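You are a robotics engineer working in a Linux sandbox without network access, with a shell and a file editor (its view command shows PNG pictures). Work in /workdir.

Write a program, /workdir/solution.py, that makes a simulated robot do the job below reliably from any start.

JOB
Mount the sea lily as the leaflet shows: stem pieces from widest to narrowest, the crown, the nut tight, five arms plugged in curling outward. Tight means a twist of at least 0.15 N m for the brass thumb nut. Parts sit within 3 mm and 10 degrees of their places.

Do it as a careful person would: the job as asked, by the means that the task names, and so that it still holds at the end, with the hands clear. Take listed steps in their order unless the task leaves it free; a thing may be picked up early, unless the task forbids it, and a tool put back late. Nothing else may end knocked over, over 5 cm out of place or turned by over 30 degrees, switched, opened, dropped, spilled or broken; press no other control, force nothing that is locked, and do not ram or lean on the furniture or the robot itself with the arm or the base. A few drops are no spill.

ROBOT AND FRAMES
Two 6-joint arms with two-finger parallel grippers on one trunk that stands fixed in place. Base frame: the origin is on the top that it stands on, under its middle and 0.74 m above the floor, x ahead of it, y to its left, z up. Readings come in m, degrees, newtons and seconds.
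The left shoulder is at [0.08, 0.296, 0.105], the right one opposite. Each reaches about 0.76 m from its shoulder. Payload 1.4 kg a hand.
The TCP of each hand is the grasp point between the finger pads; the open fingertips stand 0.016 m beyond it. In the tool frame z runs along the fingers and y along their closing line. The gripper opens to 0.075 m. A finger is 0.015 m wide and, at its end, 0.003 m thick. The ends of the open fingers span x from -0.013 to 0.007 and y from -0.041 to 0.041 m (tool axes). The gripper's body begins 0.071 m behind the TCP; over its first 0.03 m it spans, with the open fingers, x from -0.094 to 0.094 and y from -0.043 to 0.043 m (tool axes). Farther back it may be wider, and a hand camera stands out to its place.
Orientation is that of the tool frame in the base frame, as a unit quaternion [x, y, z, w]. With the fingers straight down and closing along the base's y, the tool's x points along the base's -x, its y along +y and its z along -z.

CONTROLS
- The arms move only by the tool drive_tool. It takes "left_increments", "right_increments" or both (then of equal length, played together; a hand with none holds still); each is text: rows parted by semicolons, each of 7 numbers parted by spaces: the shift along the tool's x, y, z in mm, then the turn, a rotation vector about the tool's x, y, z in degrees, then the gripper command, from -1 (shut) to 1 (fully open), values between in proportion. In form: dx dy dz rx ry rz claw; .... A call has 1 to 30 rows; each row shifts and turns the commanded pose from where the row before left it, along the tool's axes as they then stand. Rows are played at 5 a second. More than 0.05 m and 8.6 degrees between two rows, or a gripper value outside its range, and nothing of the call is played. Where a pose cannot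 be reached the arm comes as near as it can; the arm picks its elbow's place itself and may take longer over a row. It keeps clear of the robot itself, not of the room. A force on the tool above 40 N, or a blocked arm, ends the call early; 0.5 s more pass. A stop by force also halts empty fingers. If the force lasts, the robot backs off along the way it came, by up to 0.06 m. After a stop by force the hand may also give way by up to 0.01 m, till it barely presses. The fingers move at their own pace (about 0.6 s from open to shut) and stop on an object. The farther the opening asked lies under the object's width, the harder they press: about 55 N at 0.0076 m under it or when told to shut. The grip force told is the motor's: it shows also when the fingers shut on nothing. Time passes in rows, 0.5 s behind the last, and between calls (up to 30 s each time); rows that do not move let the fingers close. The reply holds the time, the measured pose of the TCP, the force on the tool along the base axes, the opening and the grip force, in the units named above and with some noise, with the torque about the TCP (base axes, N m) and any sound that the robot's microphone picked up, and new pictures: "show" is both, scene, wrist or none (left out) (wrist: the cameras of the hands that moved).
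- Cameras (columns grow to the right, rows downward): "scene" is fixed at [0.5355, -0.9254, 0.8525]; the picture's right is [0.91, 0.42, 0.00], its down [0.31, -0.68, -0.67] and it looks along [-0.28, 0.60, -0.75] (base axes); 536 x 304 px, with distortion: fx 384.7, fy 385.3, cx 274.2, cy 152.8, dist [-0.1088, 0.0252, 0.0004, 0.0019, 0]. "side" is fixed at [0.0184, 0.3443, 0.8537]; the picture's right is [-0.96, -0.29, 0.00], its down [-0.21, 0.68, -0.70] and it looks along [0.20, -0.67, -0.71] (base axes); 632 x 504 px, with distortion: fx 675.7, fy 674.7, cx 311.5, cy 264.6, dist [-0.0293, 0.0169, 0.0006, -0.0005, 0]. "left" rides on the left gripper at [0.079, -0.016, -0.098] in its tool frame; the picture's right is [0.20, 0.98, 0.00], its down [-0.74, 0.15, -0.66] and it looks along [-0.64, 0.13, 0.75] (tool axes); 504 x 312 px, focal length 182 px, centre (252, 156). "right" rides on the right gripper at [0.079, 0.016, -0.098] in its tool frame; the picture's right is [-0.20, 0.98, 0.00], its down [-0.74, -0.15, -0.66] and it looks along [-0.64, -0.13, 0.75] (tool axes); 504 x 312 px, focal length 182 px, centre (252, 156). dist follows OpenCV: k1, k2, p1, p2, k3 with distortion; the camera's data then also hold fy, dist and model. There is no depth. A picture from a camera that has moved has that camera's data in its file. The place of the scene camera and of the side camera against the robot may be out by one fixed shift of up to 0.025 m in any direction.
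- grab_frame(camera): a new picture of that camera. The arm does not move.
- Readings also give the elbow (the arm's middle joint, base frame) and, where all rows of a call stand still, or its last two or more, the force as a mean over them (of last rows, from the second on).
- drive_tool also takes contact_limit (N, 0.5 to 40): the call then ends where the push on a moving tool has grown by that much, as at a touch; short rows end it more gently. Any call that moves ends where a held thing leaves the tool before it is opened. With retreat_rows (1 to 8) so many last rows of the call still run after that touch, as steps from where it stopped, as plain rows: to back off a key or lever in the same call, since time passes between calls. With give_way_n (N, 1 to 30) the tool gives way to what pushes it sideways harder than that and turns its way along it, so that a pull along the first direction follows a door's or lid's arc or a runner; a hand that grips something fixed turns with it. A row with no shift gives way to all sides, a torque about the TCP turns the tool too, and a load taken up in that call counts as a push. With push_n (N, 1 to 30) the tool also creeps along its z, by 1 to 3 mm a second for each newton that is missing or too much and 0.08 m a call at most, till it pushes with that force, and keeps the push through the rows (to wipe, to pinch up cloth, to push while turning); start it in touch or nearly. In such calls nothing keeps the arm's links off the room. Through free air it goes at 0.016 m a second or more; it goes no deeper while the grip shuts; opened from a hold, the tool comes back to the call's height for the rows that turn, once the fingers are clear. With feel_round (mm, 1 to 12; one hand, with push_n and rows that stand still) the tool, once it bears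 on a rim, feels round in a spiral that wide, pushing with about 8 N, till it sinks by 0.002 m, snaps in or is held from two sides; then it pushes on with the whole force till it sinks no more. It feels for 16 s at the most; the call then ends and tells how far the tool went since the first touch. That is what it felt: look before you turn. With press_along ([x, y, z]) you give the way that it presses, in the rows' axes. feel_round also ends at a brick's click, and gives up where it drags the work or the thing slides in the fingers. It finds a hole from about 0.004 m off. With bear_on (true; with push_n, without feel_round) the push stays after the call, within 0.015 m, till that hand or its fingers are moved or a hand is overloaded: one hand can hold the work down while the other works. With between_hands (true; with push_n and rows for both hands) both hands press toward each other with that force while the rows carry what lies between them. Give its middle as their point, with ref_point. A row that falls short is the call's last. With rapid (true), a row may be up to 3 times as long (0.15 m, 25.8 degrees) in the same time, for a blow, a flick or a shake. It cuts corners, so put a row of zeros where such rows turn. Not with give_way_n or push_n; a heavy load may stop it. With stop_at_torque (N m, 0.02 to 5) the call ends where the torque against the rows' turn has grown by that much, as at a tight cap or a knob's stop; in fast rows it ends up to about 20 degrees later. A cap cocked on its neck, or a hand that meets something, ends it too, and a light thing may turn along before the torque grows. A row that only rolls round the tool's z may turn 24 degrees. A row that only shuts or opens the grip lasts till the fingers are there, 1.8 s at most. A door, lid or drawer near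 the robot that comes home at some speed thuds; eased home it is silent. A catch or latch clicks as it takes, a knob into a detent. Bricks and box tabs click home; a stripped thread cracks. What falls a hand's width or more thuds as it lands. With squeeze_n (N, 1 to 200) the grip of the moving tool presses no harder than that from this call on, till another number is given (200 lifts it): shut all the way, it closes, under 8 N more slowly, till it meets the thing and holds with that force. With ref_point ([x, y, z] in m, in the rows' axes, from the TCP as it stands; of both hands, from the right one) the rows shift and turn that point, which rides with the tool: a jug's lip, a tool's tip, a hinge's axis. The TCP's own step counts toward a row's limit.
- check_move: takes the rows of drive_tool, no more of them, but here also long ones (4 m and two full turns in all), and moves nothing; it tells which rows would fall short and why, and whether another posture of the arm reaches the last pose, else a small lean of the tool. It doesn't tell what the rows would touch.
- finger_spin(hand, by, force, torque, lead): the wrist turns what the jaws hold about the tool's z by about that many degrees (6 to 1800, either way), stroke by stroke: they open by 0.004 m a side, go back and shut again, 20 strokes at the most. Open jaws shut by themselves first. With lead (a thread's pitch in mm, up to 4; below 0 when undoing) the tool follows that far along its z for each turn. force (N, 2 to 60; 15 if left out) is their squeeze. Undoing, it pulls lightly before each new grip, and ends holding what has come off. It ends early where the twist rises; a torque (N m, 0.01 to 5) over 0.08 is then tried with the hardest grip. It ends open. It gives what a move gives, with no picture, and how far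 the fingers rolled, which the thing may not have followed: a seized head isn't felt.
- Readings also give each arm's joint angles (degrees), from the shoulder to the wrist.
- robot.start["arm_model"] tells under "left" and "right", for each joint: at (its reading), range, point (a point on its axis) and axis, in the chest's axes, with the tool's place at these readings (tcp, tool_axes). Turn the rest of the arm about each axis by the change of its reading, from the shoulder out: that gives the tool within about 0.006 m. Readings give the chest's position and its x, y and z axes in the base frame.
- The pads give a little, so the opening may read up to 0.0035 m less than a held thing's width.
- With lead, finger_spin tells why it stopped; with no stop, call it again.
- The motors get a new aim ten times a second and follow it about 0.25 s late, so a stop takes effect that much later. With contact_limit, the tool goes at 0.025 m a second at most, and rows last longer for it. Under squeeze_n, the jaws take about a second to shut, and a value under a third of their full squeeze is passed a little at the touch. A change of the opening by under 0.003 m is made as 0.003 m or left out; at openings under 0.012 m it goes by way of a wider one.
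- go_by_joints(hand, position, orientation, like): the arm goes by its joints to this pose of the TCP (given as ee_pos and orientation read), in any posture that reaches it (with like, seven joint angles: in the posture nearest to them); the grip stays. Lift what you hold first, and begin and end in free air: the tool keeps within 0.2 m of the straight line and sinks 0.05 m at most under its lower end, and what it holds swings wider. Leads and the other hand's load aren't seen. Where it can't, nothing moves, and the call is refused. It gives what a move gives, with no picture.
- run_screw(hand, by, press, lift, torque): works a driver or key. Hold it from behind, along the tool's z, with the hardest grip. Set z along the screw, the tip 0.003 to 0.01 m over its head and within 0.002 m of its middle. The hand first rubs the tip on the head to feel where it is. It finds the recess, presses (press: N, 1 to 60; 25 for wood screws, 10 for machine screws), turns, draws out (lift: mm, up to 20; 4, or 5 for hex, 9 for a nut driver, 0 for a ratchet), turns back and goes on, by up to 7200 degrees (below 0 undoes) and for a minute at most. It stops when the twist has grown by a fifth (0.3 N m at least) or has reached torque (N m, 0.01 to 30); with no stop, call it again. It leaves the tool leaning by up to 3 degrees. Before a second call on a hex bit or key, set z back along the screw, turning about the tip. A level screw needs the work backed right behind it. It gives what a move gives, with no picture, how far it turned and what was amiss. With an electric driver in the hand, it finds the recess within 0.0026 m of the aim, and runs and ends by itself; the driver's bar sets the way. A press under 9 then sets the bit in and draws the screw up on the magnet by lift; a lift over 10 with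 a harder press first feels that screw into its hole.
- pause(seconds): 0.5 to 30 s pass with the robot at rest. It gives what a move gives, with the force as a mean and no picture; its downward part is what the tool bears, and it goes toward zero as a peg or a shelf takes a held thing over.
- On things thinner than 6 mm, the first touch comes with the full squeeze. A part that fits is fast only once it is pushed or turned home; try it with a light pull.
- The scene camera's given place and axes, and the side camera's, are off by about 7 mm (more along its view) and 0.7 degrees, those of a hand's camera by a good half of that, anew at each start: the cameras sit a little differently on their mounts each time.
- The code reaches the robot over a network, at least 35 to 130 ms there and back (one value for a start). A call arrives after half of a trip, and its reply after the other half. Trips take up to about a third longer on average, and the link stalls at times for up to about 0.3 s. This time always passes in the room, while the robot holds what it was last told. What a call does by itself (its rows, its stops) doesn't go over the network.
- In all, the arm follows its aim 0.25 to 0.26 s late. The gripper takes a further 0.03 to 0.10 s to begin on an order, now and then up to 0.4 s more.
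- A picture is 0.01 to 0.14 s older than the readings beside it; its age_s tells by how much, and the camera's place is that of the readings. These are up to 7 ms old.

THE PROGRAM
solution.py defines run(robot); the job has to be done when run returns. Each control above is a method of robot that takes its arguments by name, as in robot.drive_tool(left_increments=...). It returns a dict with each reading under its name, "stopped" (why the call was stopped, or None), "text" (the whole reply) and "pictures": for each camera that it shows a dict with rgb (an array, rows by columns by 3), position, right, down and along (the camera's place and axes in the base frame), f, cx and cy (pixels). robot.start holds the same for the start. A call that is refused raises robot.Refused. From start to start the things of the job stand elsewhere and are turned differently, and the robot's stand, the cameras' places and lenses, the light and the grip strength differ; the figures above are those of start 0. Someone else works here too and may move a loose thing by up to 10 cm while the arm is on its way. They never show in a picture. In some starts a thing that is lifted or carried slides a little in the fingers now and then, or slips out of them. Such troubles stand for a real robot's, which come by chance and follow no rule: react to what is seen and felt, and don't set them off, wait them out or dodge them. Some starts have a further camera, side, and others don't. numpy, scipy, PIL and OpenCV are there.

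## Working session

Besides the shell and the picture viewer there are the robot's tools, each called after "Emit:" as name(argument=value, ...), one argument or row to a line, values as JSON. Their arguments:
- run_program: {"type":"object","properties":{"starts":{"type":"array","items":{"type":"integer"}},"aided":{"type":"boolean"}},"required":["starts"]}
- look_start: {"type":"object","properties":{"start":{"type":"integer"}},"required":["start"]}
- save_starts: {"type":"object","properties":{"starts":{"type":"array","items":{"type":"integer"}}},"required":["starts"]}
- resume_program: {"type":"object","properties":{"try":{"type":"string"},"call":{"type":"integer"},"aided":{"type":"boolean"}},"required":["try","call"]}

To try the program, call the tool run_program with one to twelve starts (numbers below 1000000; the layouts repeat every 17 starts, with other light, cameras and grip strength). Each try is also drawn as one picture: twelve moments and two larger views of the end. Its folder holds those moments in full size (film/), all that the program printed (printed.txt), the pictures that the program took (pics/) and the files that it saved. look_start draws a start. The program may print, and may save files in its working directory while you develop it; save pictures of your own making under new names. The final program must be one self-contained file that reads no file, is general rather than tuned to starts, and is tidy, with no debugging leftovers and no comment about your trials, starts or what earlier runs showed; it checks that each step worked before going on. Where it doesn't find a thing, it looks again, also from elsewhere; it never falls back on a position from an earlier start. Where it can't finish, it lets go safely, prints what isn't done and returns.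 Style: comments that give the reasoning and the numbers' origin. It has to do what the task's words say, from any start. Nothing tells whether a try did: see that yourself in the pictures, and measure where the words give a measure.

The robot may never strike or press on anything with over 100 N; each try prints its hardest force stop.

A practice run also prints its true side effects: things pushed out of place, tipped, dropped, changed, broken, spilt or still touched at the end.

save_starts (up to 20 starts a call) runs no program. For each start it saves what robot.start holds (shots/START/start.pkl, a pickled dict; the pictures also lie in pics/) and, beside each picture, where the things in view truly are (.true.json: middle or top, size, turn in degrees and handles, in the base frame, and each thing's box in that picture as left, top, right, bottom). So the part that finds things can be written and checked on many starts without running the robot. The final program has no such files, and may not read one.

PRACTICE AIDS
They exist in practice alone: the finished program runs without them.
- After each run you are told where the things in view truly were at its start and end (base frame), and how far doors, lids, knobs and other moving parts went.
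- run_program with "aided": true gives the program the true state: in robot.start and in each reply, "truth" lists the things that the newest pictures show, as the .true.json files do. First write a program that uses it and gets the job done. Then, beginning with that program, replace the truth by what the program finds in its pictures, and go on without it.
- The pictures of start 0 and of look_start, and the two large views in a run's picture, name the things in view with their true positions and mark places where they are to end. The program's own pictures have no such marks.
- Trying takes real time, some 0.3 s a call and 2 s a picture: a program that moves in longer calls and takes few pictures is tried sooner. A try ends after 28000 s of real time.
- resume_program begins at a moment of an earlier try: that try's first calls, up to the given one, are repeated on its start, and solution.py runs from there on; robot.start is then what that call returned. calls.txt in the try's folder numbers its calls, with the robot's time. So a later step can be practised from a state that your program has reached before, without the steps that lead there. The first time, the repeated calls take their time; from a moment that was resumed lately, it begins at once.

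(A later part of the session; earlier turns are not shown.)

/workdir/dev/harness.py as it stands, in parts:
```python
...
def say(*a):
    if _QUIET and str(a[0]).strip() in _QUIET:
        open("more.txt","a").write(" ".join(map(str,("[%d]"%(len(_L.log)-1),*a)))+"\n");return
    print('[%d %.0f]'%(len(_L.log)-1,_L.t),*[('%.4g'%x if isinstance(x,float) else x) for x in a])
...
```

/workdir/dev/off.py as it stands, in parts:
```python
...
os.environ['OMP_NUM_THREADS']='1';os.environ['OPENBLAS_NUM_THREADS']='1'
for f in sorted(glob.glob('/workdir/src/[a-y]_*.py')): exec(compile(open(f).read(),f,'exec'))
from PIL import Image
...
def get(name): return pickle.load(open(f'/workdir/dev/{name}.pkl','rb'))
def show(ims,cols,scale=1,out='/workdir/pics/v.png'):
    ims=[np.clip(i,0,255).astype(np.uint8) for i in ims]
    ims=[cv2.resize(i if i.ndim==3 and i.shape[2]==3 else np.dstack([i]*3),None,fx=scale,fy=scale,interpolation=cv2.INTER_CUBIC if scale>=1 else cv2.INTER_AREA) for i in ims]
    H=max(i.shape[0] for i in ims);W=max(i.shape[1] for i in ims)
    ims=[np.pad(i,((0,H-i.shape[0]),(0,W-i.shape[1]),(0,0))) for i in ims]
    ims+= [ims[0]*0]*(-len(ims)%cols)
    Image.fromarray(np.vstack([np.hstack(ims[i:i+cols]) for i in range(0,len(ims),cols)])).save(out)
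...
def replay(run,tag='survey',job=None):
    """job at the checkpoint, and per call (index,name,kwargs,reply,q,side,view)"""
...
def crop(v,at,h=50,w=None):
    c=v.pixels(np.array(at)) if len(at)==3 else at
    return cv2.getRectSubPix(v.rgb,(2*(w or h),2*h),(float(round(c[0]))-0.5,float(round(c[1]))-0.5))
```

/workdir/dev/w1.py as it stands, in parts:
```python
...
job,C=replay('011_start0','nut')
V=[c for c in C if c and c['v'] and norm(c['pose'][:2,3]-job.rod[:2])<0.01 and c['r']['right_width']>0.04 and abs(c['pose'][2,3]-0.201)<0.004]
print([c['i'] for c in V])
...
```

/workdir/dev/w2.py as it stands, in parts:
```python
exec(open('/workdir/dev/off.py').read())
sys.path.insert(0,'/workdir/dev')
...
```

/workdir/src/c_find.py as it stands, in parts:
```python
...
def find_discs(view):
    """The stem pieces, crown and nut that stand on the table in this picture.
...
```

Emit:
run_program(
  starts=[0,1,2,3,4,5],
  aided=true,
)

```text
start 0: the program ran to its end; ended at 296 s after 134 calls; force stops 0; side effects: none; picture: runs/022_start0/film.png
truly, at the start (base frame, m): sea lily base middle [0.33, -0.26, 0.088], turned -54.0 degrees; widest stem piece middle [0.163, -0.26, 0.01], turned -56.0 degrees; wide stem piece middle [0.236, -0.085, 0.01], turned -50.0 degrees; middling stem piece middle [0.102, -0.186, 0.01], turned -78.0 degrees; narrow stem piece middle [0.153, -0.389, 0.01], turned -59.0 degrees; narrowest stem piece middle [0.283, -0.115, 0.01], turned -17.0 degrees; sea lily crown middle [0.317, -0.536, 0.015], turned -9.0 degrees; feathery arm middle [0.468, -0.415, 0.056], turned 67.0 degrees; feathery arm middle [0.5, -0.428, 0.056], turned 67.0 degrees; feathery arm middle [0.531, -0.442, 0.056], turned 67.0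 degrees; feathery arm middle [0.562, -0.455, 0.056], turned 67.0 degrees; feathery arm middle [0.594, -0.468, 0.056], turned 67.0 degrees; brass thumb nut middle [0.239, -0.422, 0.006], turned -122.0 degrees; arm holder middle [0.524, -0.459, 0.011], turned -23.0 degrees
truly, at the end (base frame, m): sea lily base middle [0.33, -0.26, 0.088], turned -54.0 degrees; widest stem piece middle [0.328, -0.262, 0.046], turned -30.0 degrees; wide stem piece middle [0.328, -0.262, 0.066], turned -94.0 degrees; middling stem piece middle [0.328, -0.262, 0.086], turned -102.0 degrees; narrow stem piece middle [0.328, -0.262, 0.106], turned 36.0 degrees; narrowest stem piece middle [0.328, -0.262, 0.126], turned -48.0 degrees; sea lily crown middle [0.428, -0.357, 0.015], turned -88.0 degrees; feathery arm middle [0.468, -0.415, 0.056], turned 67.0 degrees; feathery arm middle [0.5, -0.428, 0.056], turned 67.0 degrees; feathery arm middle [0.531, -0.442, 0.056], turned 67.0 degrees; feathery arm middle [0.562, -0.455, 0.056], turned 67.0 degrees; feathery arm middle [0.594, -0.468, 0.056], turned 67.0 degrees; brass thumb nut middle [0.239, -0.422, 0.006], turned -122.0 degrees; arm holder middle [0.524, -0.459, 0.011], turned -23.0 degrees; sea lily leaflet middle [0.595, -0.152, 0.133], turned -52.0 degrees
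[15 42] base [ 0.33 -0.26  5.34] holder [ 0.52 -0.45  2.75] 7 12
[26 73] at rod 0.0336 base [0.55 0.62 3.24]
[43 107] [([0.328, -0.262, 0.046], -30.0, 0)]
[50 126] at rod 0.0297 base [-0.23  0.96  7.06]
[59 145] [([0.328, -0.262, 0.066], -94.0, 0)]
[69 162] at rod 0.0245 base [ 0.03 -0.35  2.85]
[83 190] [([0.328, -0.262, 0.086], -102.0, 0)]
[89 197]    >> drive_tool {} right hand out of reach, approached as far as the arm can: row 2 (row 2: the arm would meet the robot's body; short by 0.006 m and 0.0 degrees)
[94 210] at rod 0.0206 base [ 0.19 -0.17  2.49]
[111 244] [([0.328, -0.262, 0.106], 36.0, 0)]
[119 263] at rod 0.0168 base [ 0.03 -0.06  3.48]
[127 279] [([0.328, -0.262, 0.126], -48.0, 0)]
[134 296]    >> drive_tool {'show': 'wrist'} heard: thud stopped in row 10 (right hand): the held thing left the tool; the commanded pose is now the measured one
Traceback (most recent call last):
  File "solution.py", line 1240, in run
    try: _run(_L)
         ~~~~^^^^
  File "solution.py", line 1213, in run
    job.mount(name);say(truth(job,name))
    ~~~~~~~~~^^^^^^
  File "solution.py", line 1135, in mount
    view = hand.travel(over(ROD_TOP + 0.009), self.blocks(), look=True)
  File "solution.py", line 913, in travel
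    raise Trouble('the arm was stopped on its way')
<run_path>.Trouble: the arm was stopped on its way

start 1: the program ran to its end; ended at 772 s after 322 calls; force stops 0; side effects: none; picture: runs/022_start1/film.png
truly, at the start (base frame, m): sea lily base middle [0.358, -0.306, 0.088], turned -45.0 degrees; widest stem piece middle [0.246, -0.226, 0.01], turned -60.0 degrees; wide stem piece middle [0.213, -0.091, 0.01], turned -57.0 degrees; middling stem piece middle [0.137, -0.18, 0.01], turned -26.0 degrees; narrow stem piece middle [0.184, -0.149, 0.01], turned -31.0 degrees; narrowest stem piece middle [0.331, -0.144, 0.01], turned -51.0 degrees; sea lily crown middle [0.357, -0.532, 0.015], turned -53.0 degrees; feathery arm middle [0.466, -0.42, 0.056], turned 53.0 degrees; feathery arm middle [0.493, -0.44, 0.056], turned 53.0 degrees; feathery arm middle [0.52, -0.46, 0.056], turned 53.0 degrees; feathery arm middle [0.547, -0.48, 0.056], turned 53.0 degrees; feathery arm middle [0.575, -0.501, 0.056], turned 53.0 degrees; brass thumb nut middle [0.304, -0.422, 0.006], turned -101.0 degrees; sea lily leaflet middle [0.49, -0.017, 0.133], turned -41.0 degrees; arm holder middle [0.509, -0.475, 0.011], turned -37.0 degrees
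truly, at the end (base frame, m): sea lily base middle [0.358, -0.306, 0.088], turned -45.0 degrees; widest stem piece middle [0.356, -0.308, 0.046], turned -85.0 degrees; wide stem piece middle [0.356, -0.308, 0.066], turned -115.0 degrees; middling stem piece middle [0.357, -0.307, 0.086], turned -52.0 degrees; narrow stem piece middle [0.356, -0.308, 0.106], turned -85.0 degrees; narrowest stem piece middle [0.357, -0.308, 0.126], turned -84.0 degrees; sea lily crown middle [0.357, -0.308, 0.151], turned -8.0 degrees; feathery arm middle [0.466, -0.42, 0.056], turned 53.0 degrees; feathery arm middle [0.493, -0.44, 0.056], turned 53.0 degrees; feathery arm middle [0.52, -0.46, 0.056], turned 53.0 degrees; feathery arm middle [0.547, -0.48, 0.056], turned 53.0 degrees; feathery arm middle [0.575, -0.501, 0.056], turned 53.0 degrees; brass thumb nut middle [0.356, -0.308, 0.172], turned -100.0 degrees; arm holder middle [0.509, -0.475, 0.011], turned -37.0 degrees; sea lily leaflet middle [0.49, -0.017, 0.133], turned -41.0 degrees
[15 42] base [ 0.33 -0.3   5.52] holder [ 0.49 -0.47  2.51] 7 12
[25 78] at rod 0.0346 base [ 0.24 -0.1   0.27]
[37 102] [([0.356, -0.308, 0.046], -85.0, 0)]
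[43 120] at rod 0.0296 base [0.28 1.91 1.87]
[75 183] [([0.356, -0.308, 0.066], -114.0, 0)]
[86 202] at rod 0.0256 base [ 0.49  0.21 -0.62]
[94 218] [([0.356, -0.308, 0.086], -52.0, 0)]
[101 235] at rod 0.0211 base [0.34 0.41 0.99]
[118 268] [([0.356, -0.309, 0.106], -85.0, 0)]
[127 290] at rod 0.0167 base [ 0.27  0.57 -3.46]
[138 312] [([0.357, -0.308, 0.126], -84.0, 0)]
[145 331] at rod 0.0566 base [ 0.38 -0.04 -1.42]
[186 410] [([0.356, -0.308, 0.151], -12.0, 0)]
[192 428] at rod 0.022 base [ 0.61 -1.16 -2.75]
[317 766]    >> drive_tool {'stop_at_torque': 0.2} stopped in row 10 (right hand): the torque grew by the amount asked; the commanded pose is now the measured one
[318 767]   more 10.9 12.8 0.19 [([0.356, -0.308, 0.172], -92.0, 0)]
[319 769]   more 6.9 9.1 0.31 [([0.356, -0.308, 0.172], -96.0, 0)]
[320 770]   more 2.9 5.6 0.37 [([0.356, -0.308, 0.172], -99.0, 0)]

start 2: the program ran to its end; ended at 336 s after 181 calls; force stops 0; side effects: none; picture: runs/022_start2/film.png
truly, at the start (base frame, m): sea lily base middle [0.361, -0.298, 0.088], turned -53.0 degrees; widest stem piece middle [0.223, -0.361, 0.01], turned -82.0 degrees; wide stem piece middle [0.142, -0.254, 0.01], turned -49.0 degrees; middling stem piece middle [0.096, -0.181, 0.01], turned -8.0 degrees; narrow stem piece middle [0.157, -0.388, 0.01], turned -23.0 degrees; narrowest stem piece middle [0.244, -0.124, 0.01], turned -9.0 degrees; sea lily crown middle [0.361, -0.538, 0.015], turned -37.0 degrees; feathery arm middle [0.438, -0.417, 0.056], turned 47.0 degrees; feathery arm middle [0.463, -0.44, 0.056], turned 47.0 degrees; feathery arm middle [0.487, -0.463, 0.056], turned 47.0 degrees; feathery arm middle [0.512, -0.487, 0.056], turned 47.0 degrees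; feathery arm middle [0.537, -0.51, 0.056], turned 47.0 degrees; brass thumb nut middle [0.273, -0.452, 0.006], turned -162.0 degrees; arm holder middle [0.475, -0.477, 0.011], turned -43.0 degrees
truly, at the end (base frame, m): sea lily base middle [0.361, -0.298, 0.088], turned -53.0 degrees; widest stem piece middle [0.359, -0.3, 0.046], turned -41.0 degrees; wide stem piece middle [0.359, -0.301, 0.066], turned -64.0 degrees; middling stem piece middle [0.358, -0.3, 0.086], turned -45.0 degrees; narrow stem piece middle [0.359, -0.3, 0.106], turned 62.0 degrees; narrowest stem piece middle [0.358, -0.3, 0.126], turned -54.0 degrees; sea lily crown middle [0.358, -0.3, 0.151], turned 2.0 degrees; feathery arm middle [0.438, -0.417, 0.056], turned 47.0 degrees; feathery arm middle [0.463, -0.44, 0.056], turned 47.0 degrees; feathery arm middle [0.487, -0.463, 0.056], turned 47.0 degrees; feathery arm middle [0.512, -0.487, 0.056], turned 47.0 degrees; feathery arm middle [0.537, -0.51, 0.056], turned 47.0 degrees; brass thumb nut middle [0.273, -0.452, 0.006], turned -162.0 degrees; arm holder middle [0.475, -0.477, 0.011], turned -43.0 degrees; sea lily leaflet middle [0.525, -0.168, 0.133], turned -47.0 degrees
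[15 42] base [ 0.35 -0.29  5.37] holder [ 0.47 -0.47  2.4 ] 7 12
[26 75] at rod 0.0339 base [0.65 0.26 2.13]
[35 94] [([0.359, -0.3, 0.046], -41.0, 0)]
[84 128] at rod 0.03 base [0.64 0.01 1.17]
[93 147] [([0.359, -0.301, 0.066], -65.0, 0)]
[104 166] at rod 0.0255 base [ 0.25 -0.07 -0.21]
[114 187] [([0.359, -0.3, 0.086], -45.0, 0)]
[120 194]    >> drive_tool {} right hand out of reach, approached as far as the arm can: row 2 (row 2: the arm would meet the robot's body; short by 0.006 m and 0.0 degrees)
[126 207] at rod 0.0207 base [ 0.62  0.06 -0.44]
[135 226] [([0.359, -0.3, 0.106], 63.0, 0)]
[142 244] at rod 0.0168 base [ 0.45 -0.12  0.88]
[151 262] [([0.358, -0.3, 0.126], -55.0, 0)]
[158 281] at rod 0.057 base [ 0.48 -0.2  -0.6 ]
[170 304] [([0.358, -0.3, 0.151], 2.0, 0)]
[171 309] not seen nut
[173 314] not seen nut
[175 320] not seen nut
[177 325] not seen nut
[179 331] not seen nut
[181 336] not seen nut
Traceback (most recent call last):
  File "solution.py", line 1240, in run
    try: _run(_L)
         ~~~~^^^^
  File "solution.py", line 1214, in run
    job.mount('nut');save(job,'nut')
    ~~~~~~~~~^^^^^^^
  File "solution.py", line 1126, in mount
    lean = self.take(name)
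  File "solution.py", line 1108, in take
    choice = self.pick(name, [(twist, more) for more in (lean, lean + 8, lean + 16) for twist in twists])
  File "solution.py", line 1091, in pick
    raise Trouble(f'could not take hold of the {name}')
<run_path>.Trouble: could not take hold of the nut

start 3: the program ran to its end; ended at 904 s after 410 calls; force stops 0; side effects: none; picture: runs/022_start3/film.png
truly, at the start (base frame, m): sea lily base middle [0.368, -0.284, 0.088], turned -60.0 degrees; widest stem piece middle [0.199, -0.253, 0.01], turned -48.0 degrees; wide stem piece middle [0.266, -0.081, 0.01], turned -29.0 degrees; middling stem piece middle [0.118, -0.127, 0.01], turned -41.0 degrees; narrow stem piece middle [0.211, -0.32, 0.01], turned -9.0 degrees; narrowest stem piece middle [0.244, -0.147, 0.01], turned -44.0 degrees; sea lily crown middle [0.34, -0.496, 0.015], turned -49.0 degrees; feathery arm middle [0.508, -0.415, 0.056], turned 54.0 degrees; feathery arm middle [0.535, -0.435, 0.056], turned 54.0 degrees; feathery arm middle [0.563, -0.456, 0.056], turned 54.0 degrees; feathery arm middle [0.59, -0.476, 0.056], turned 54.0 degrees; feathery arm middle [0.617, -0.496, 0.056], turned 54.0 degrees; brass thumb nut middle [0.261, -0.358, 0.006], turned -150.0 degrees; sea lily leaflet middle [0.511, -0.045, 0.133], turned -40.0 degrees; arm holder middle [0.552, -0.47, 0.011], turned -36.0 degrees
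truly, at the end (base frame, m): sea lily base middle [0.368, -0.285, 0.088], turned -60.0 degrees; widest stem piece middle [0.366, -0.286, 0.046], turned -40.0 degrees; wide stem piece middle [0.366, -0.286, 0.066], turned -70.0 degrees; middling stem piece middle [0.365, -0.286, 0.086], turned -90.0 degrees; narrow stem piece middle [0.366, -0.287, 0.106], turned 20.0 degrees; narrowest stem piece middle [0.366, -0.286, 0.126], turned -81.0 degrees; sea lily crown middle [0.366, -0.286, 0.151], turned -17.0 degrees; feathery arm middle [0.508, -0.415, 0.056], turned 54.0 degrees; feathery arm middle [0.535, -0.435, 0.056], turned 54.0 degrees; feathery arm middle [0.563, -0.456, 0.056], turned 54.0 degrees; feathery arm middle [0.59, -0.476, 0.056], turned 54.0 degrees; feathery arm middle [0.617, -0.496, 0.056], turned 54.0 degrees; brass thumb nut middle [0.366, -0.286, 0.172], turned -159.0 degrees; sea lily leaflet middle [0.511, -0.045, 0.133], turned -40.0 degrees; arm holder middle [0.552, -0.47, 0.011], turned -36.0 degrees
[15 41] base [ 0.37 -0.29  5.23] holder [ 0.55 -0.47  2.5 ] 7 12
[20 62]    >> drive_tool {} right hand out of reach, approached as far as the arm can: row 1 (row 1: the arm would meet the robot's body; short by 0.005 m and 1.0 degrees)
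[21 62]    >> drive_tool {} right hand out of reach, approached as far as the arm can: row 1 (row 1: the arm would meet the robot's body; short by 0.005 m and 1.0 degrees)
[22 63]    >> drive_tool {} right hand out of reach, approached as far as the arm can: row 1 (row 1: the arm would meet the robot's body; short by 0.005 m and 1.0 degrees)
[23 64]    >> drive_tool {} right hand out of reach, approached as far as the arm can: row 1 (row 1: the arm would meet the robot's body; short by 0.004 m and 1.0 degrees)
[26 72] at rod 0.0343 base [-0.23  0.36  1.22]
[90 195] [([0.366, -0.286, 0.046], -40.0, 0)]
[96 211] at rod 0.029 base [-0.31  1.39  5.68]
[138 290] [([0.366, -0.286, 0.066], -70.0, 0)]
[148 311] at rod 0.0255 base [-0.45  0.26  1.27]
[194 399] [([0.365, -0.286, 0.086], -90.0, 0)]
[202 412] at rod 0.021 base [-0.32  0.49  4.68]
[217 441] [([0.366, -0.287, 0.106], 21.0, 0)]
[223 456] at rod 0.0168 base [-0.32  0.58  2.91]
[246 500] [([0.365, -0.286, 0.126], -80.0, 0)]
[253 518] at rod 0.0567 base [-0.44 -0.21  2.52]
[264 538] [([0.366, -0.287, 0.151], -12.0, 0)]
[270 552] at rod 0.022 base [-0.12 -0.12  0.99]
[403 895]    >> drive_tool {'stop_at_torque': 0.2} stopped in row 8 (right hand): the torque grew by the amount asked; the commanded pose is now the measured one
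[404 896]   more 15.9 17.6 0.3 [([0.366, -0.286, 0.172], -145.0, 0)]
[405 898]   more 11.9 14.3 0.31 [([0.366, -0.286, 0.172], -148.0, 0)]
[406 899]   more 7.9 10.5 0.29 [([0.366, -0.286, 0.172], -152.0, 0)]
[407 900]   more 3.9 6.8 0.32 [([0.366, -0.286, 0.172], -155.0, 0)]
[408 901]   more -0.1 2.7 0.38 [([0.366, -0.286, 0.172], -159.0, 0)]

start 4: the program ran to its end; ended at 882 s after 430 calls; force stops 0; side effects: none; picture: runs/022_start4/film.png
truly, at the start (base frame, m): sea lily base middle [0.338, -0.247, 0.088], turned -32.0 degrees; widest stem piece middle [0.155, -0.276, 0.01], turned -26.0 degrees; wide stem piece middle [0.227, -0.093, 0.01], turned -29.0 degrees; middling stem piece middle [0.076, -0.125, 0.01], turned -29.0 degrees; narrow stem piece middle [0.24, -0.375, 0.01], turned -26.0 degrees; narrowest stem piece middle [0.176, -0.161, 0.01], turned -37.0 degrees; sea lily crown middle [0.301, -0.523, 0.015], turned -45.0 degrees; feathery arm middle [0.506, -0.383, 0.056], turned 15.0 degrees; feathery arm middle [0.515, -0.415, 0.056], turned 15.0 degrees; feathery arm middle [0.524, -0.448, 0.056], turned 15.0 degrees; feathery arm middle [0.532, -0.481, 0.056], turned 15.0 degrees; feathery arm middle [0.541, -0.514, 0.056], turned 15.0 degrees; brass thumb nut middle [0.194, -0.425, 0.006], turned -130.0 degrees; arm holder middle [0.506, -0.453, 0.011], turned -75.0 degrees; sea lily leaflet middle [0.502, -0.124, 0.133], turned -45.0 degrees
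truly, at the end (base frame, m): sea lily base middle [0.338, -0.247, 0.088], turned -32.0 degrees; widest stem piece middle [0.337, -0.249, 0.046], turned -30.0 degrees; wide stem piece middle [0.337, -0.249, 0.066], turned -76.0 degrees; middling stem piece middle [0.337, -0.249, 0.086], turned -49.0 degrees; narrow stem piece middle [0.336, -0.249, 0.106], turned 7.0 degrees; narrowest stem piece middle [0.336, -0.249, 0.126], turned -59.0 degrees; sea lily crown middle [0.336, -0.249, 0.151], turned 7.0 degrees; feathery arm middle [0.506, -0.383, 0.056], turned 15.0 degrees; feathery arm middle [0.515, -0.415, 0.056], turned 15.0 degrees; feathery arm middle [0.524, -0.448, 0.056], turned 15.0 degrees; feathery arm middle [0.532, -0.481, 0.056], turned 15.0 degrees; feathery arm middle [0.541, -0.514, 0.056], turned 15.0 degrees; brass thumb nut middle [0.337, -0.249, 0.172], turned -86.0 degrees; sea lily leaflet middle [0.502, -0.124, 0.133], turned -45.0 degrees; arm holder middle [0.506, -0.453, 0.011], turned -75.0 degrees
[15 40] base [ 0.34 -0.25  5.73] holder [ 0.51 -0.45  1.83] 7 12
[62 92] at rod 0.0341 base [-0.36  1.08  1.79]
[81 129] [([0.337, -0.25, 0.046], -30.0, 0)]
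[89 148] at rod 0.0298 base [-0.31  0.12 -4.6 ]
[124 213] [([0.337, -0.249, 0.066], -76.0, 0)]
[127 219] moved middling stem piece [ 42.91 -35.96   0.  ]
[138 234] at rod 0.0257 base [-0.26  0.24 -3.01]
[164 282] [([0.336, -0.249, 0.086], -49.0, 0)]
[172 298] at rod 0.0205 base [-0.23  0.06 -3.75]
[193 338] [([0.336, -0.25, 0.106], 8.0, 0)]
[201 352] at rod 0.0164 base [-0.22 -0.03 -3.78]
[243 429] [([0.336, -0.25, 0.126], -59.0, 0)]
[250 448] at rod 0.057 base [-0.11 -1.18 -6.17]
[273 490] [([0.336, -0.249, 0.151], 8.0, 0)]
[282 508] at rod 0.0226 base [ 0.06 -0.19 -4.48]
[424 875]    >> drive_tool {'stop_at_torque': 0.2} stopped in row 7 (right hand): the torque grew by the amount asked; the commanded pose is now the measured one
[425 876]   more 16.5 18.6 0.2 [([0.337, -0.249, 0.172], -75.0, 0)]
[426 877]   more 12.5 14.8 0.27 [([0.337, -0.249, 0.172], -79.0, 0)]
[427 878]   more 8.5 11.4 0.36 [([0.337, -0.249, 0.172], -82.0, 0)]
[428 880]   more 4.5 7.5 0.4 [([0.337, -0.249, 0.172], -86.0, 0)]

start 5: the program ran to its end; ended at 498 s after 243 calls; force stops 0; side effects: lily stem1 is still touched; picture: runs/022_start5/film.png
truly, at the start (base frame, m): sea lily base middle [0.382, -0.355, 0.088], turned -72.0 degrees; widest stem piece middle [0.161, -0.348, 0.01], turned -59.0 degrees; wide stem piece middle [0.333, -0.191, 0.01], turned -69.0 degrees; middling stem piece middle [0.18, -0.156, 0.01], turned -27.0 degrees; narrow stem piece middle [0.268, -0.468, 0.01], turned -43.0 degrees; narrowest stem piece middle [0.215, -0.282, 0.01], turned -56.0 degrees; sea lily crown middle [0.463, -0.537, 0.015], turned -73.0 degrees; feathery arm middle [0.591, -0.446, 0.056], turned 75.0 degrees; feathery arm middle [0.624, -0.455, 0.056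], turned 75.0 degrees; feathery arm middle [0.657, -0.464, 0.056], turned 75.0 degrees; feathery arm middle [0.69, -0.472, 0.056], turned 75.0 degrees; feathery arm middle [0.723, -0.481, 0.056], turned 75.0 degrees; brass thumb nut middle [0.308, -0.514, 0.006], turned -106.0 degrees; clamp thumb nut middle [-0.113, 0.17, 0.007], turned -135.0 degrees
truly, at the end (base frame, m): sea lily base middle [0.366, -0.348, 0.088], turned -58.0 degrees; widest stem piece middle [0.162, -0.359, 0.01], turned -65.0 degrees; wide stem piece middle [0.356, -0.345, 0.188], turned -90.0 degrees; middling stem piece middle [0.18, -0.156, 0.01], turned -27.0 degrees; narrow stem piece middle [0.268, -0.468, 0.01], turned -43.0 degrees; narrowest stem piece middle [0.215, -0.282, 0.01], turned -56.0 degrees; sea lily crown middle [0.463, -0.537, 0.015], turned -73.0 degrees; feathery arm middle [0.591, -0.446, 0.056], turned 75.0 degrees; feathery arm middle [0.624, -0.455, 0.056], turned 75.0 degrees; feathery arm middle [0.657, -0.464, 0.056], turned 75.0 degrees; feathery arm middle [0.69, -0.472, 0.056], turned 75.0 degrees; feathery arm middle [0.723, -0.481, 0.056], turned 75.0 degrees; brass thumb nut middle [0.308, -0.514, 0.006], turned -106.0 degrees; sea lily leaflet middle [0.64, -0.158, 0.133], turned -43.0 degrees; arm holder middle [0.652, -0.482, 0.011], turned -15.0 degrees; clamp thumb nut middle [-0.113, 0.17, 0.007], turned -135.0 degrees
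[15 41] base [ 0.38 -0.36  5.02] holder [ 0.65 -0.48  2.88] 7 12
[25 68]    >> drive_tool {} stopped in row 3 (right hand): the held thing left the tool; the commanded pose is now the measured one
[26 73] at rod 0 base [0.22 0.13 0.  ]
[112 239] [([0.162, -0.359, 0.01], -65.0, 0)]
[119 256] at rod 0.0299 base None
[119 256] base moved [ 0.37 -0.35  5.26]
Traceback (most recent call last):
  File "solution.py", line 1240, in run
    try: _run(_L)
         ~~~~^^^^
  File "solution.py", line 1213, in run
    job.mount(name);say(truth(job,name))
    ~~~~~~~~~^^^^^^
  File "solution.py", line 1146, in mount
    raise Trouble(f'the {name} does not go on the rod')
<run_path>.Trouble: the wide stem piece does not go on the rod
```

```bash
cd /workdir && for s in 3 4; do echo "## $s"; grep -v stroke runs/022_start$s/more.txt | sed 's/  */ /g' | cut -c1-110 | head -75; done
```

```text
## 3
[15] saved survey
[24] grip widest stem piece (-20, 16) 0.0343 51.5 [-0.71 1.67 -0.51]
[29] tap 0 [0. 0.] aim -6.0 [-0. -0.61 -5.56] [ 1.2 -0.2 1.2]
[30] tap 0 [0. 0.] aim -12.0 [ 0.24 -0.67 -10.81] [ 0.8 -0.6 -1.1]
[31] tap 0 [0. 0.] aim -18.0 [ -0.09 0.27 -16.45] [2.6 0.1 1.9]
[32] tap 0 [0. 0.] aim -24.0 [ 0.11 0.01 -16.73] [-1. 0. 3.1]
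[35] tap 1 [-0.61 0.75] aim -20.7 [ -0.07 0.25 -16.6 ] [-2.3 -0.7 -0.1]
[38] tap 2 [-0.01 -0.71] aim -20.6 [ -0.55 -0.32 -16.52] [0.8 1.1 1.1]
[41] tap 3 [0.64 1.24] aim -20.5 [ -0.15 0.7 -16.65] [ 1.3 -0.9 1.5]
[44] tap 4 [-1.47 0.03] aim -20.6 [ -0.54 -0.09 -16.59] [2.2 0.9 3.8]
[47] tap 5 [ 1.23 -0.57] aim -20.6 [ 0.34 0.42 -16.66] [-3.3 -0.3 -1.3]
[50] tap 6 [-0.54 1.93] aim -20.7 [ 0.07 -0.2 -16.69] [ 1.2 -0.8 1.6]
[53] tap 7 [-0.95 -1.37] aim -20.7 [ -0.7 0.02 -16.64] [-0.4 0. 0.8]
[56] tap 8 [1.77 0.95] aim -20.6 [ -0.12 0.28 -16.7 ] [-0.2 -0.9 1.9]
[59] tap 9 [-2.03 1.08] aim -20.7 [ -0.14 0.61 -16.53] [ 0.9 -0.8 1.9]
[62] tap 10 [ 0.84 -1.73] aim -20.5 [ -0.44 -0.75 -16.73] [-1.4 0.5 0.3]
[65] tap 11 [0.6 2.49] aim -20.7 [ -0.18 0.75 -16.87] [1.1 0.8 2.5]
[68] tap 12 [-2.19 -0.94] aim -20.9 [ -0.57 0.19 -16.78] [0.8 0.4 2.5]
[71] tap 13 [ 2.37 -0.27] aim -20.8 [ 0.49 -0.85 -16.75] [ 1.8 -0.3 3.3]
[74] tap 14 [-1.6 2.42] aim -20.7 [ 0.13 0.76 -16.64] [ 0.2 -0.6 1.3]
[77] tap 15 [-0.45 -2.41] aim -20.6 [ -0.6 -0.7 -16.92] [0.5 1. 2.9]
[80] tap 16 [2.05 2.07] aim -20.9 [ 0.02 0.38 -16.91] [-0.3 -0.2 2.7]
[83] tap 17 [-2.98 0.4 ] aim -20.9 [ -0.4 0.82 -16.88] [1.5 0.4 2.8]
[86] tap 18 [ 2.01 -1.83] aim -20.9 [ -0.16 -0.63 -21.39] [-5.1 0.8 -3.6]
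[87] tap 0 [ 2.01 -1.83] aim -25.0 [ 0.11 -0.64 -26.02] [-0.6 -0.5 -0.7]
[88] down [ 0.21 -0.91 56.8 ] [2.3 0.3 2. ]
[94] grip wide stem piece (0, 16) 0.029 52.6 [-0.07 -0.92 -2.35]
[99] tap 0 [0. 0.] aim -6.0 [-0.61 -0.08 -5.77] [-2.4 0.1 -2. ]
[100] tap 0 [0. 0.] aim -12.0 [ -1.02 0.33 -11.86] [-6.2 0.1 -4.6]
[101] tap 0 [0. 0.] aim -18.0 [ -0.19 -0.95 -15.79] [0.5 0.8 1.3]
[104] tap 1 [-1.54 0.8 ] aim -19.8 [ -0.67 0.13 -16.22] [1. 0.8 1.8]
[107] tap 1 [-1.19 0.6 ] aim -20.2 [ -0.72 -0.22 -16.39] [-1.1 -1.4 1.5]
[110] tap 2 [-0.59 -0.86] aim -20.4 [ -1. 0.53 -16.4 ] [ 4.4 -1. 3.2]
[113] tap 3 [0.07 1.09] aim -20.4 [ -0.51 0.4 -16.1 ] [0.7 0.2 2.2]
[116] tap 4 [-2.05 -0.12] aim -20.1 [ -1.34 0.22 -16.26] [1. 0.6 2.4]
[119] tap 5 [ 0.65 -0.71] aim -20.3 [ 0.04 -0.53 -16.19] [-0.8 -0.7 0.1]
[122] tap 6 [-1.12 1.78] aim -20.2 [ -0.81 0.05 -16.02] [5.1 0.3 5.3]
[125] tap 7 [-1.53 -1.52] aim -20.0 [ -1.2 -0.13 -16.31] [-0.9 0.1 1.2]
[128] tap 8 [1.19 0.8 ] aim -20.3 [ -0.4 0.06 -16.12] [-0.1 -0.5 1.8]
[131] tap 9 [-2.61 0.93] aim -20.1 [ -0.79 0.13 -16.33] [ 1. -0.2 3.8]
[134] tap 10 [ 0.26 -1.88] aim -20.3 [ -1.14 -0.69 -20.48] [-0.5 0. -0.5]
[135] tap 0 [ 0.26 -1.88] aim -25.0 [ -0.74 -0.81 -26.44] [1. 0.2 0.6]
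[136] down [-0.9 -0.73 37.91] [-0.9 0.8 -0.4]
[146] grip middling stem piece (-20, 16) 0.0255 51.9 [-0.78 0.48 -1.79]
[151] tap 0 [0. 0.] aim -6.0 [-0.11 -0.38 -4.52] [0.5 0.1 0.7]
[152] tap 0 [0. 0.] aim -12.0 [ -0.2 -0.11 -11.72] [5. 0.6 4.3]
[153] tap 0 [0. 0.] aim -18.0 [ -0.27 0.01 -16.29] [-5.7 -0.4 -4.6]
[154] tap 0 [0. 0.] aim -24.0 [ -0.11 0.1 -16.31] [-1.7 -0.2 1.7]
[157] tap 1 [-0.79 0.49] aim -20.3 [ -0.62 0.34 -16.12] [1.6 0.2 1.7]
[160] tap 2 [-0.19 -0.97] aim -20.1 [ -0.34 0.17 -16.27] [0.6 0.2 1.6]
[163] tap 3 [0.47 0.98] aim -20.3 [ -0.76 0.04 -16.32] [1. 1. 2.3]
[166] tap 4 [-1.65 -0.23] aim -20.3 [ -1.28 0.7 -16.4 ] [-0.2 -0.9 2. ]
[169] tap 5 [ 1.05 -0.83] aim -20.4 [ -0.05 0.27 -16.19] [-5.9 -0.5 -4.1]
[172] tap 6 [-0.72 1.67] aim -20.2 [ -0.65 0.78 -16.26] [ 5.7 -0.4 7.3]
[175] tap 7 [-1.13 -1.63] aim -20.3 [ -0.99 -0.79 -16.5 ] [-5.8 -0.7 -5.2]
[178] tap 8 [1.59 0.69] aim -20.5 [ -0.22 -0.08 -16.25] [ 0.4 -0.1 3.7]
[181] tap 9 [-2.21 0.82] aim -20.3 [ -1.27 0.32 -16.33] [-1.2 0.6 1. ]
[184] tap 10 [ 0.66 -1.99] aim -20.3 [ 0.25 -0.83 -16.31] [1.5 1.2 3.4]
[187] tap 11 [0.43 2.23] aim -20.3 [ -0.71 0.02 -16.55] [-1.8 0. -0.3]
[190] tap 12 [-2.37 -1.2 ] aim -20.5 [ -1.34 -0.38 -20.31] [ 0.4 1. -0.1]
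[191] tap 0 [-2.37 -1.2 ] aim -25.0 [ -1.32 -0.6 -24.7 ] [2. 1.2 0.8]
[192] down [-1.13 -0.43 17.14] [2.6 0.7 2.8]
[200] grip narrow stem piece (-20, 16) 0.021 52.1 [-0.26 -0.34 -2.03]
[205] tap 0 [0. 0.] aim -6.0 [-0.14 -0.63 -5.25] [ 2.3 -0.6 1.4]
[206] tap 0 [0. 0.] aim -12.0 [ -0.11 -0.54 -12.03] [ 1.3 -0.2 0.2]
[207] tap 0 [0. 0.] aim -18.0 [ -0.26 0.22 -15.96] [ 0.5 -1.1 1.8]
[210] tap 1 [-0.63 -0.07] aim -20.0 [ 0.07 0.37 -15.74] [0.5 0.1 3. ]
[213] tap 2 [-0.02 -1.52] aim -19.7 [ -0.48 -1.26 -19.12] [2.2 0.9 1.8]
[214] tap 0 [-0.02 -1.52] aim -25.0 [ -0.54 -1.23 -24.97] [-4.5 -0.6 -3.9]
[215] down [-0.17 -1.4 2.88] [1.4 0.7 1.6]
[221] grip narrowest stem piece (0, 16) 0.0168 51.9 [ 0.03 -1.14 -2.25]
[227] tap 0 [0. 0.] aim -6.0 [-0.61 -0.25 -6.92] [-1.5 0.1 -3.1]
[228] tap 0 [0. 0.] aim -12.0 [ -0.13 -0.31 -11.93] [2.1 1.3 2.2]
[229] tap 0 [0. 0.] aim -18.0 [ -0.24 -0.06 -16.01] [1. 0.7 2.4]
[230] tap 0 [0. 0.] aim -24.0 [ -0.03 -0.4 -16.2 ] [-3.3 0.3 2.4]
## 4
[15] saved survey
[49] grip widest stem piece (-45, 0) 0.0341 53.1 [-0.43 0.45 -3.36]
[60] grip widest stem piece (0, 14) 0.0341 52.9 [-0.23 0.3 -1.81]
[65] tap 0 [0. 0.] aim -6.0 [ 0.45 0.27 -4.26] [-0.8 -0.5 0.4]
[66] tap 0 [0. 0.] aim -12.0 [ 0.56 0.13 -4.45] [ 0.7 -0.2 5.6]
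[69] tap 1 [-0.07 0.74] aim -8.4 [-0.69 -0.42 -8.21] [-0.7 -0.3 -0.7]
[70] tap 1 [-0.07 0.74] aim -14.4 [ -0.88 -0.84 -13.96] [0.5 0. 0.3]
[71] tap 0 [-0.07 0.74] aim -20.4 [ -0.63 -0.25 -16.37] [-1.4 -1.1 2.2]
[74] tap 1 [-1.4 -0.37] aim -20.4 [ -0.98 0.8 -16.46] [ 1. -0.4 3.3]
[77] tap 2 [-0.8 -1.83] aim -20.5 [ -0.98 -1.19 -20.05] [-0.9 0. -2.2]
[78] tap 0 [-0.8 -1.83] aim -25.0 [ -0.69 -1.49 -25.96] [-1.2 1.2 0.2]
[79] down [-0.81 -1.73 57.41] [1.7 1.1 2.2]
[87] grip wide stem piece (0, 14) 0.0298 53.4 [-0.24 -0.14 -2.65]
[94] tap 0 [0. 0.] aim -6.0 [ 0.69 -0.22 -3.84] [0.8 1.1 1.7]
[97] tap 1 [-0.52 0.47] aim -7.8 [ 0.27 0.96 -3.67] [-0.9 -0.3 1.3]
[100] tap 2 [ 0.09 -0.99] aim -7.7 [ 0.69 -0.72 -3.89] [1. 0.6 2.8]
[103] tap 3 [0.74 0.96] aim -7.9 [ 1.23 0.97 -3.79] [-0.8 -1. 2.8]
[106] tap 4 [-1.38 -0.24] aim -7.8 [-1.43 -1.01 -6.94] [-0.2 0.2 0.1]
[107] tap 0 [-1.38 -0.24] aim -13.8 [ -1.33 -1. -13.3 ] [-0.4 0.7 -0.3]
[108] tap 0 [-1.38 -0.24] aim -19.8 [ -1.29 -0.22 -15.86] [ 0. -0.8 1.5]
[111] tap 1 [-1.84 -0.53] aim -19.9 [ -1.63 -0.38 -15.96] [-1.1 0.3 0.4]
[114] tap 2 [-1.24 -1.99] aim -20.0 [ -1.25 -1.58 -16.11] [-1.2 -1.2 0.4]
[117] tap 3 [-0.59 -0.04] aim -20.1 [ -1. -0.13 -15.95] [-2.1 -0.7 -0.1]
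[120] tap 4 [-2.71 -1.25] aim -19.9 [ -1.63 -0.78 -19.39] [-0.3 -0.6 -1.5]
[121] tap 0 [-2.71 -1.25] aim -25.0 [ -1.69 -0.74 -24.19] [ 1.1 0.4 -0.2]
[122] down [-1.69 -1.17 37.29] [ 1. -0.9 1.1]
[136] grip middling stem piece (-40, 14) 0.0257 52.6 [-0.54 -0.7 -2.31]
[140] tap 0 [0. 0.] aim -6.0 [-0.89 -0.32 -3.76] [ 0.2 -0.5 1.3]
[143] tap 1 [-0.52 0.47] aim -7.8 [ 0.62 1.05 -3.2 ] [ 0.2 -0.1 2.5]
[146] tap 2 [ 0.09 -0.99] aim -7.2 [-0.14 -1.33 -3.17] [0.1 0.8 3.6]
[149] tap 3 [0.74 0.96] aim -7.2 [ 0.85 1.08 -2.93] [-1.5 0.2 1.1]
[152] tap 4 [-1.38 -0.24] aim -6.9 [-1.56 -0.93 -6.72] [-5.8 -0.8 -5.2]
[153] tap 0 [-1.38 -0.24] aim -12.9 [ -1.73 -0.58 -13.35] [-0.4 -0.3 -0.5]
[154] tap 0 [-1.38 -0.24] aim -18.9 [ -1.29 -0.75 -15.23] [-1. -0.6 1.8]
[157] tap 1 [-2.25 -0.1 ] aim -19.2 [ -1.89 -0.35 -15.17] [ 2.7 -0.4 3.5]
[160] tap 2 [-1.65 -1.56] aim -19.2 [ -1.86 -1.93 -18.36] [4.3 1.8 2.1]
[161] tap 0 [-1.65 -1.56] aim -25.0 [ -1.17 -1.45 -25.02] [ 1.4 -0.7 -0.3]
[162] down [-2.27 -1.66 16.56] [1.5 0.1 0.6]
[170] grip narrow stem piece (0, 14) 0.0205 52.9 [-0.43 -0.19 -2.84]
[175] tap 0 [0. 0.] aim -6.0 [ 0.67 -0.81 -3.16] [-1.6 -0.3 0.1]
[178] tap 1 [-0.52 0.47] aim -7.2 [-0.24 1.65 -3.09] [-2.9 -0.2 -0.7]
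[181] tap 2 [ 0.09 -0.99] aim -7.1 [-0.34 -1.07 -7.49] [ 0.8 0.3 -0.1]
[182] tap 0 [ 0.09 -0.99] aim -13.1 [ -0.98 -1.37 -13.4 ] [-1. -0.7 -0.7]
[183] tap 0 [ 0.09 -0.99] aim -19.1 [ -0. -1.46 -14.97] [-0.2 0. 1.7]
[186] tap 1 [-1.5 -0.9] aim -19.0 [ -1.15 -0.29 -15.25] [ 2.7 -0.7 5.3]
[189] tap 2 [-0.89 -2.36] aim -19.2 [ -0.88 -1.45 -19.41] [ 0.6 -0.6 0.2]
[190] tap 0 [-0.89 -2.36] aim -25.0 [ -0.83 -1.56 -25.27] [-0.7 -1.2 -0.2]
[191] down [-0.86 -1.89 1.79] [2.8 0.3 2.8]
[199] grip narrowest stem piece (-20, 14) 0.0164 53.0 [-0.71 0.41 -3.27]
[204] tap 0 [0. 0.] aim -6.0 [ 0.44 0.16 -3.59] [-1.2 0.4 -0.1]
[207] tap 1 [-0.52 0.47] aim -7.6 [-0.41 0.72 -3.59] [ 2.3 -0.3 4.2]
[210] tap 2 [ 0.09 -0.99] aim -7.6 [ 0.07 -1.46 -3.5 ] [-0.5 0.5 2. ]
[213] tap 3 [0.74 0.96] aim -7.5 [ 0.02 1.3 -3.69] [0.4 0.1 1.5]
[216] tap 4 [-1.38 -0.24] aim -7.7 [-1.93 -0.97 -7.94] [-1.7 0. -0.2]
[217] tap 0 [-1.38 -0.24] aim -13.7 [ -1.71 -0.88 -13.94] [-1.2 -0.1 0.7]
[218] tap 0 [-1.38 -0.24] aim -19.7 [ -1.98 -0.79 -15.73] [1.9 0.2 3.1]
[221] tap 1 [-2.22 -0.4 ] aim -19.7 [ -2.16 0.54 -15.6 ] [-1.2 -0.5 0.9]
[224] tap 2 [-1.62 -1.86] aim -19.6 [ -1.27 -1.04 -15.73] [-0.5 0. 0.8]
[227] tap 3 [-0.97 0.08] aim -19.7 [ -1.34 -0.81 -15.66] [-0.3 0.1 2.2]
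[230] tap 4 [-3.09 -1.12] aim -19.7 [ -2.41 -0.64 -15.72] [-0.2 0.1 2.2]
[233] tap 5 [-0.39 -1.72] aim -19.7 [ -1.1 -0.94 -15.74] [ 0.3 -0.7 2.9]
[236] tap 6 [-2.15 0.78] aim -19.7 [ -1.9 -0.03 -15.68] [0.4 0. 1.4]
[239] tap 7 [-2.56 -2.52] aim -19.7 [ -1.62 -2.09 -19.68] [-1.3 -0.1 -1.4]
[240] tap 0 [-2.56 -2.52] aim -25.0 [ -2.11 -2.31 -24.77] [-1. 0.1 -0.7]
[241] down [-2. -2.01 0.57] [3.5 0.3 3.1]
[248] grip crown (0, 16) 0.057 53.1 [-3. 0.1 -8.01]
[255] tap 0 [0. 0.] aim -6.0 [-0.08 -0.76 -6.63] [1.6 0.3 0.7]
[256] tap 0 [0. 0.] aim -12.0 [ -0.24 -0.34 -13.1 ] [ 1. 0.8 -1.2]
[257] tap 0 [0. 0.] aim -18.0 [ -0.29 -0.74 -15.18] [-1.6 0.6 0.8]
[260] tap 1 [-0.75 0.13] aim -19.2 [ -0.52 -0.16 -15.35] [1.7 0.1 3. ]
[263] tap 2 [-0.15 -1.33] aim -19.3 [ 0.08 -0.24 -15.22] [-3.3 -0.7 -0.4]
[266] tap 3 [0.5 0.62] aim -19.2 [ -0.22 0.21 -15.47] [ 1.1 -0.9 4.1]
[269] tap 4 [-1.62 -0.59] aim -19.5 [ -1.32 -0.38 -20.47] [-1.1 -0.4 -2.3]
[270] tap 0 [-1.62 -0.59] aim -25.0 [ -1.24 -0.69 -25.88] [-0.5 -1. -1.9]
[271] down [-0.9 -1.08 1.64] [ 1.6 -1.8 1.7]
```

```bash
cd /workdir && cat > dev/w3.py <<'E'
exec(open('/workdir/dev/off.py').read())
job,C=replay('022_start2','survey')
ims=[]
for i in (171,173):
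    v=C[i]['v'];print([(d.kind,round(d.radius*1000,1),d.top.round(3)) for d in find_discs(v)],job.loose['nut']);ims+=[cv2.resize(crop(v,job.loose['nut'],39,63),None,fx=4,fy=4,interpolation=cv2.INTER_CUBIC)]
ims.append(C[171]['v'].rgb)
job,C=replay('022_start0','survey')
for i in (132,133,134):
    print(C[i]['r']['right_width'],C[i]['pose'][:3,3],[(t['centre'],t['tilt']) for t in C[i]['r'].get('truth') or [] if 'crown' in t['name']])
    if C[i]['v']: ims.append(C[i]['v'].rgb)
print(C[134]['r']['text'][:600])
show(ims,3,1)
E
python3 dev/w3.py
```

```text
Traceback (most recent call last):
  File "/workdir/dev/w3.py", line 1, in <module>
    exec(open('/workdir/dev/off.py').read())
    ~~~~^^^^^^^^^^^^^^^^^^^^^^^^^^^^^^^^^^^^
  File "<string>", line 3, in <module>
  File "/workdir/src/g_nut.py", line 4
    def wring(self, pose_at, start, end, step=5, **options):
IndentationError: unexpected indent
```

View /workdir/pics/v.png

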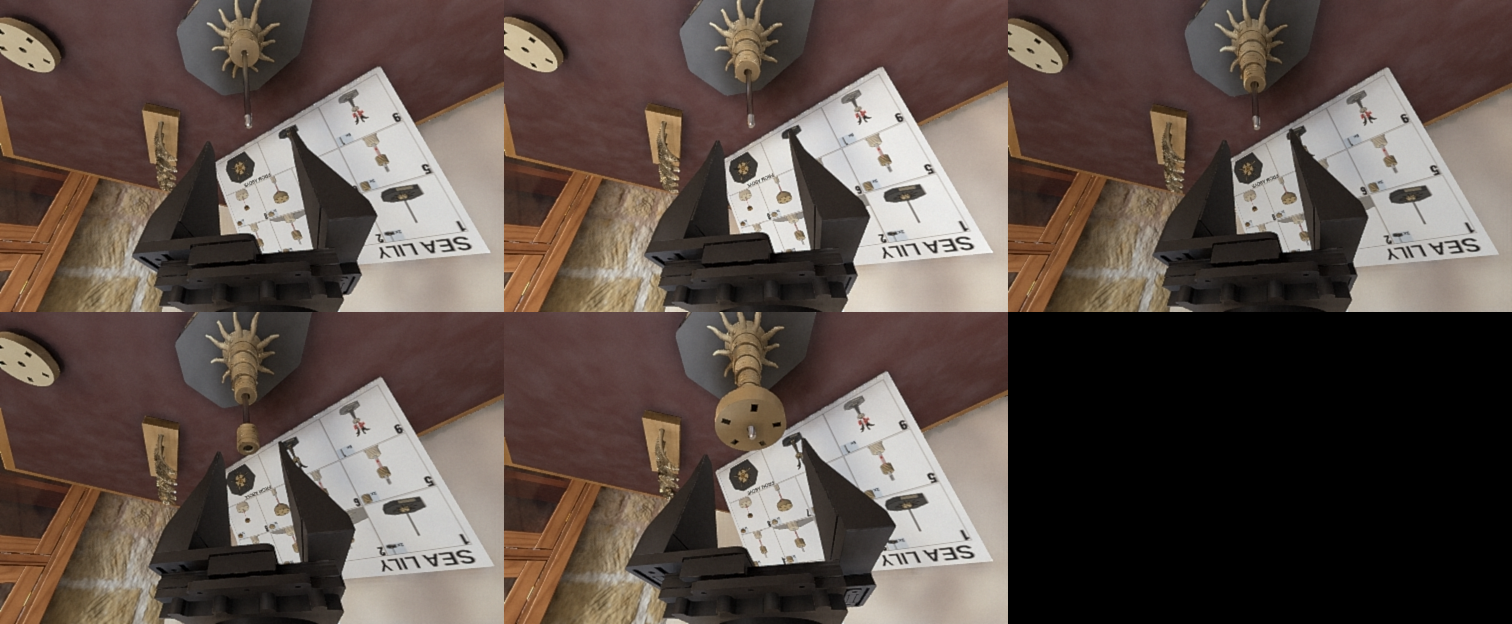

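```bash
cd /workdir && python3 - <<'E'
s=open('dev/off.py').read()
s=s.replace("for f in sorted(glob.glob('/workdir/src/[a-y]_*.py')): exec(compile(open(f).read(),f,'exec'))","open('/tmp/all_src.py','w').write(''.join(open(f).read() for f in sorted(glob.glob('/workdir/src/[a-y]_*.py'))));exec(compile(open('/tmp/all_src.py').read(),'/tmp/all_src.py','exec'))\ndef say(*a): print(*a)")
open('dev/off.py','w').write(s)
E
python3 dev/w3.py
```

```text
[] [ 0.27 -0.45  0.01]
[] [ 0.27 -0.45  0.01]
0.057 [ 0.32 -0.53  0.02] [([0.318, -0.535, 0.015], 0)]
0.057 [ 0.32 -0.53  0.06] [([0.317, -0.535, 0.051], 0)]
0.0 [ 0.38 -0.39  0.21] [([0.428, -0.357, 0.015], 180)]
time: 296.3
left_ee_pos: [0.3004, 0.2433, 0.1221]
left_orientation: [-0.002, 1.0, -0.001, -0.004]
left_ft_force: [-0.2, 0.1, 0.0]
left_wrist_torque: [-0.02, 0.02, -0.02]
left_width: 0.0749
left_grasp_force: 0.1
left_joint angles: [11.2, 4.3, 0.0, 100.9, 75.3, 89.9, 11.4]
left_elbow: [0.099, 0.2919, 0.3679]
right_ee_pos: [0.3798, -0.3879, 0.2068]
right_orientation: [0.122, 0.961, -0.046, 0.244]
right_ft_force: [1.9, 0.1, 1.8]
right_wrist_torque: [-0.02, 0.04, 0.0]
right_width: 0.0
right_grasp_force: 39.0
right_joint angles: [-14.5, -1.6, 0.0, 89.3, 63.6, 91.6, -0.5]
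right_elbow: [0.0721, -0.302
```

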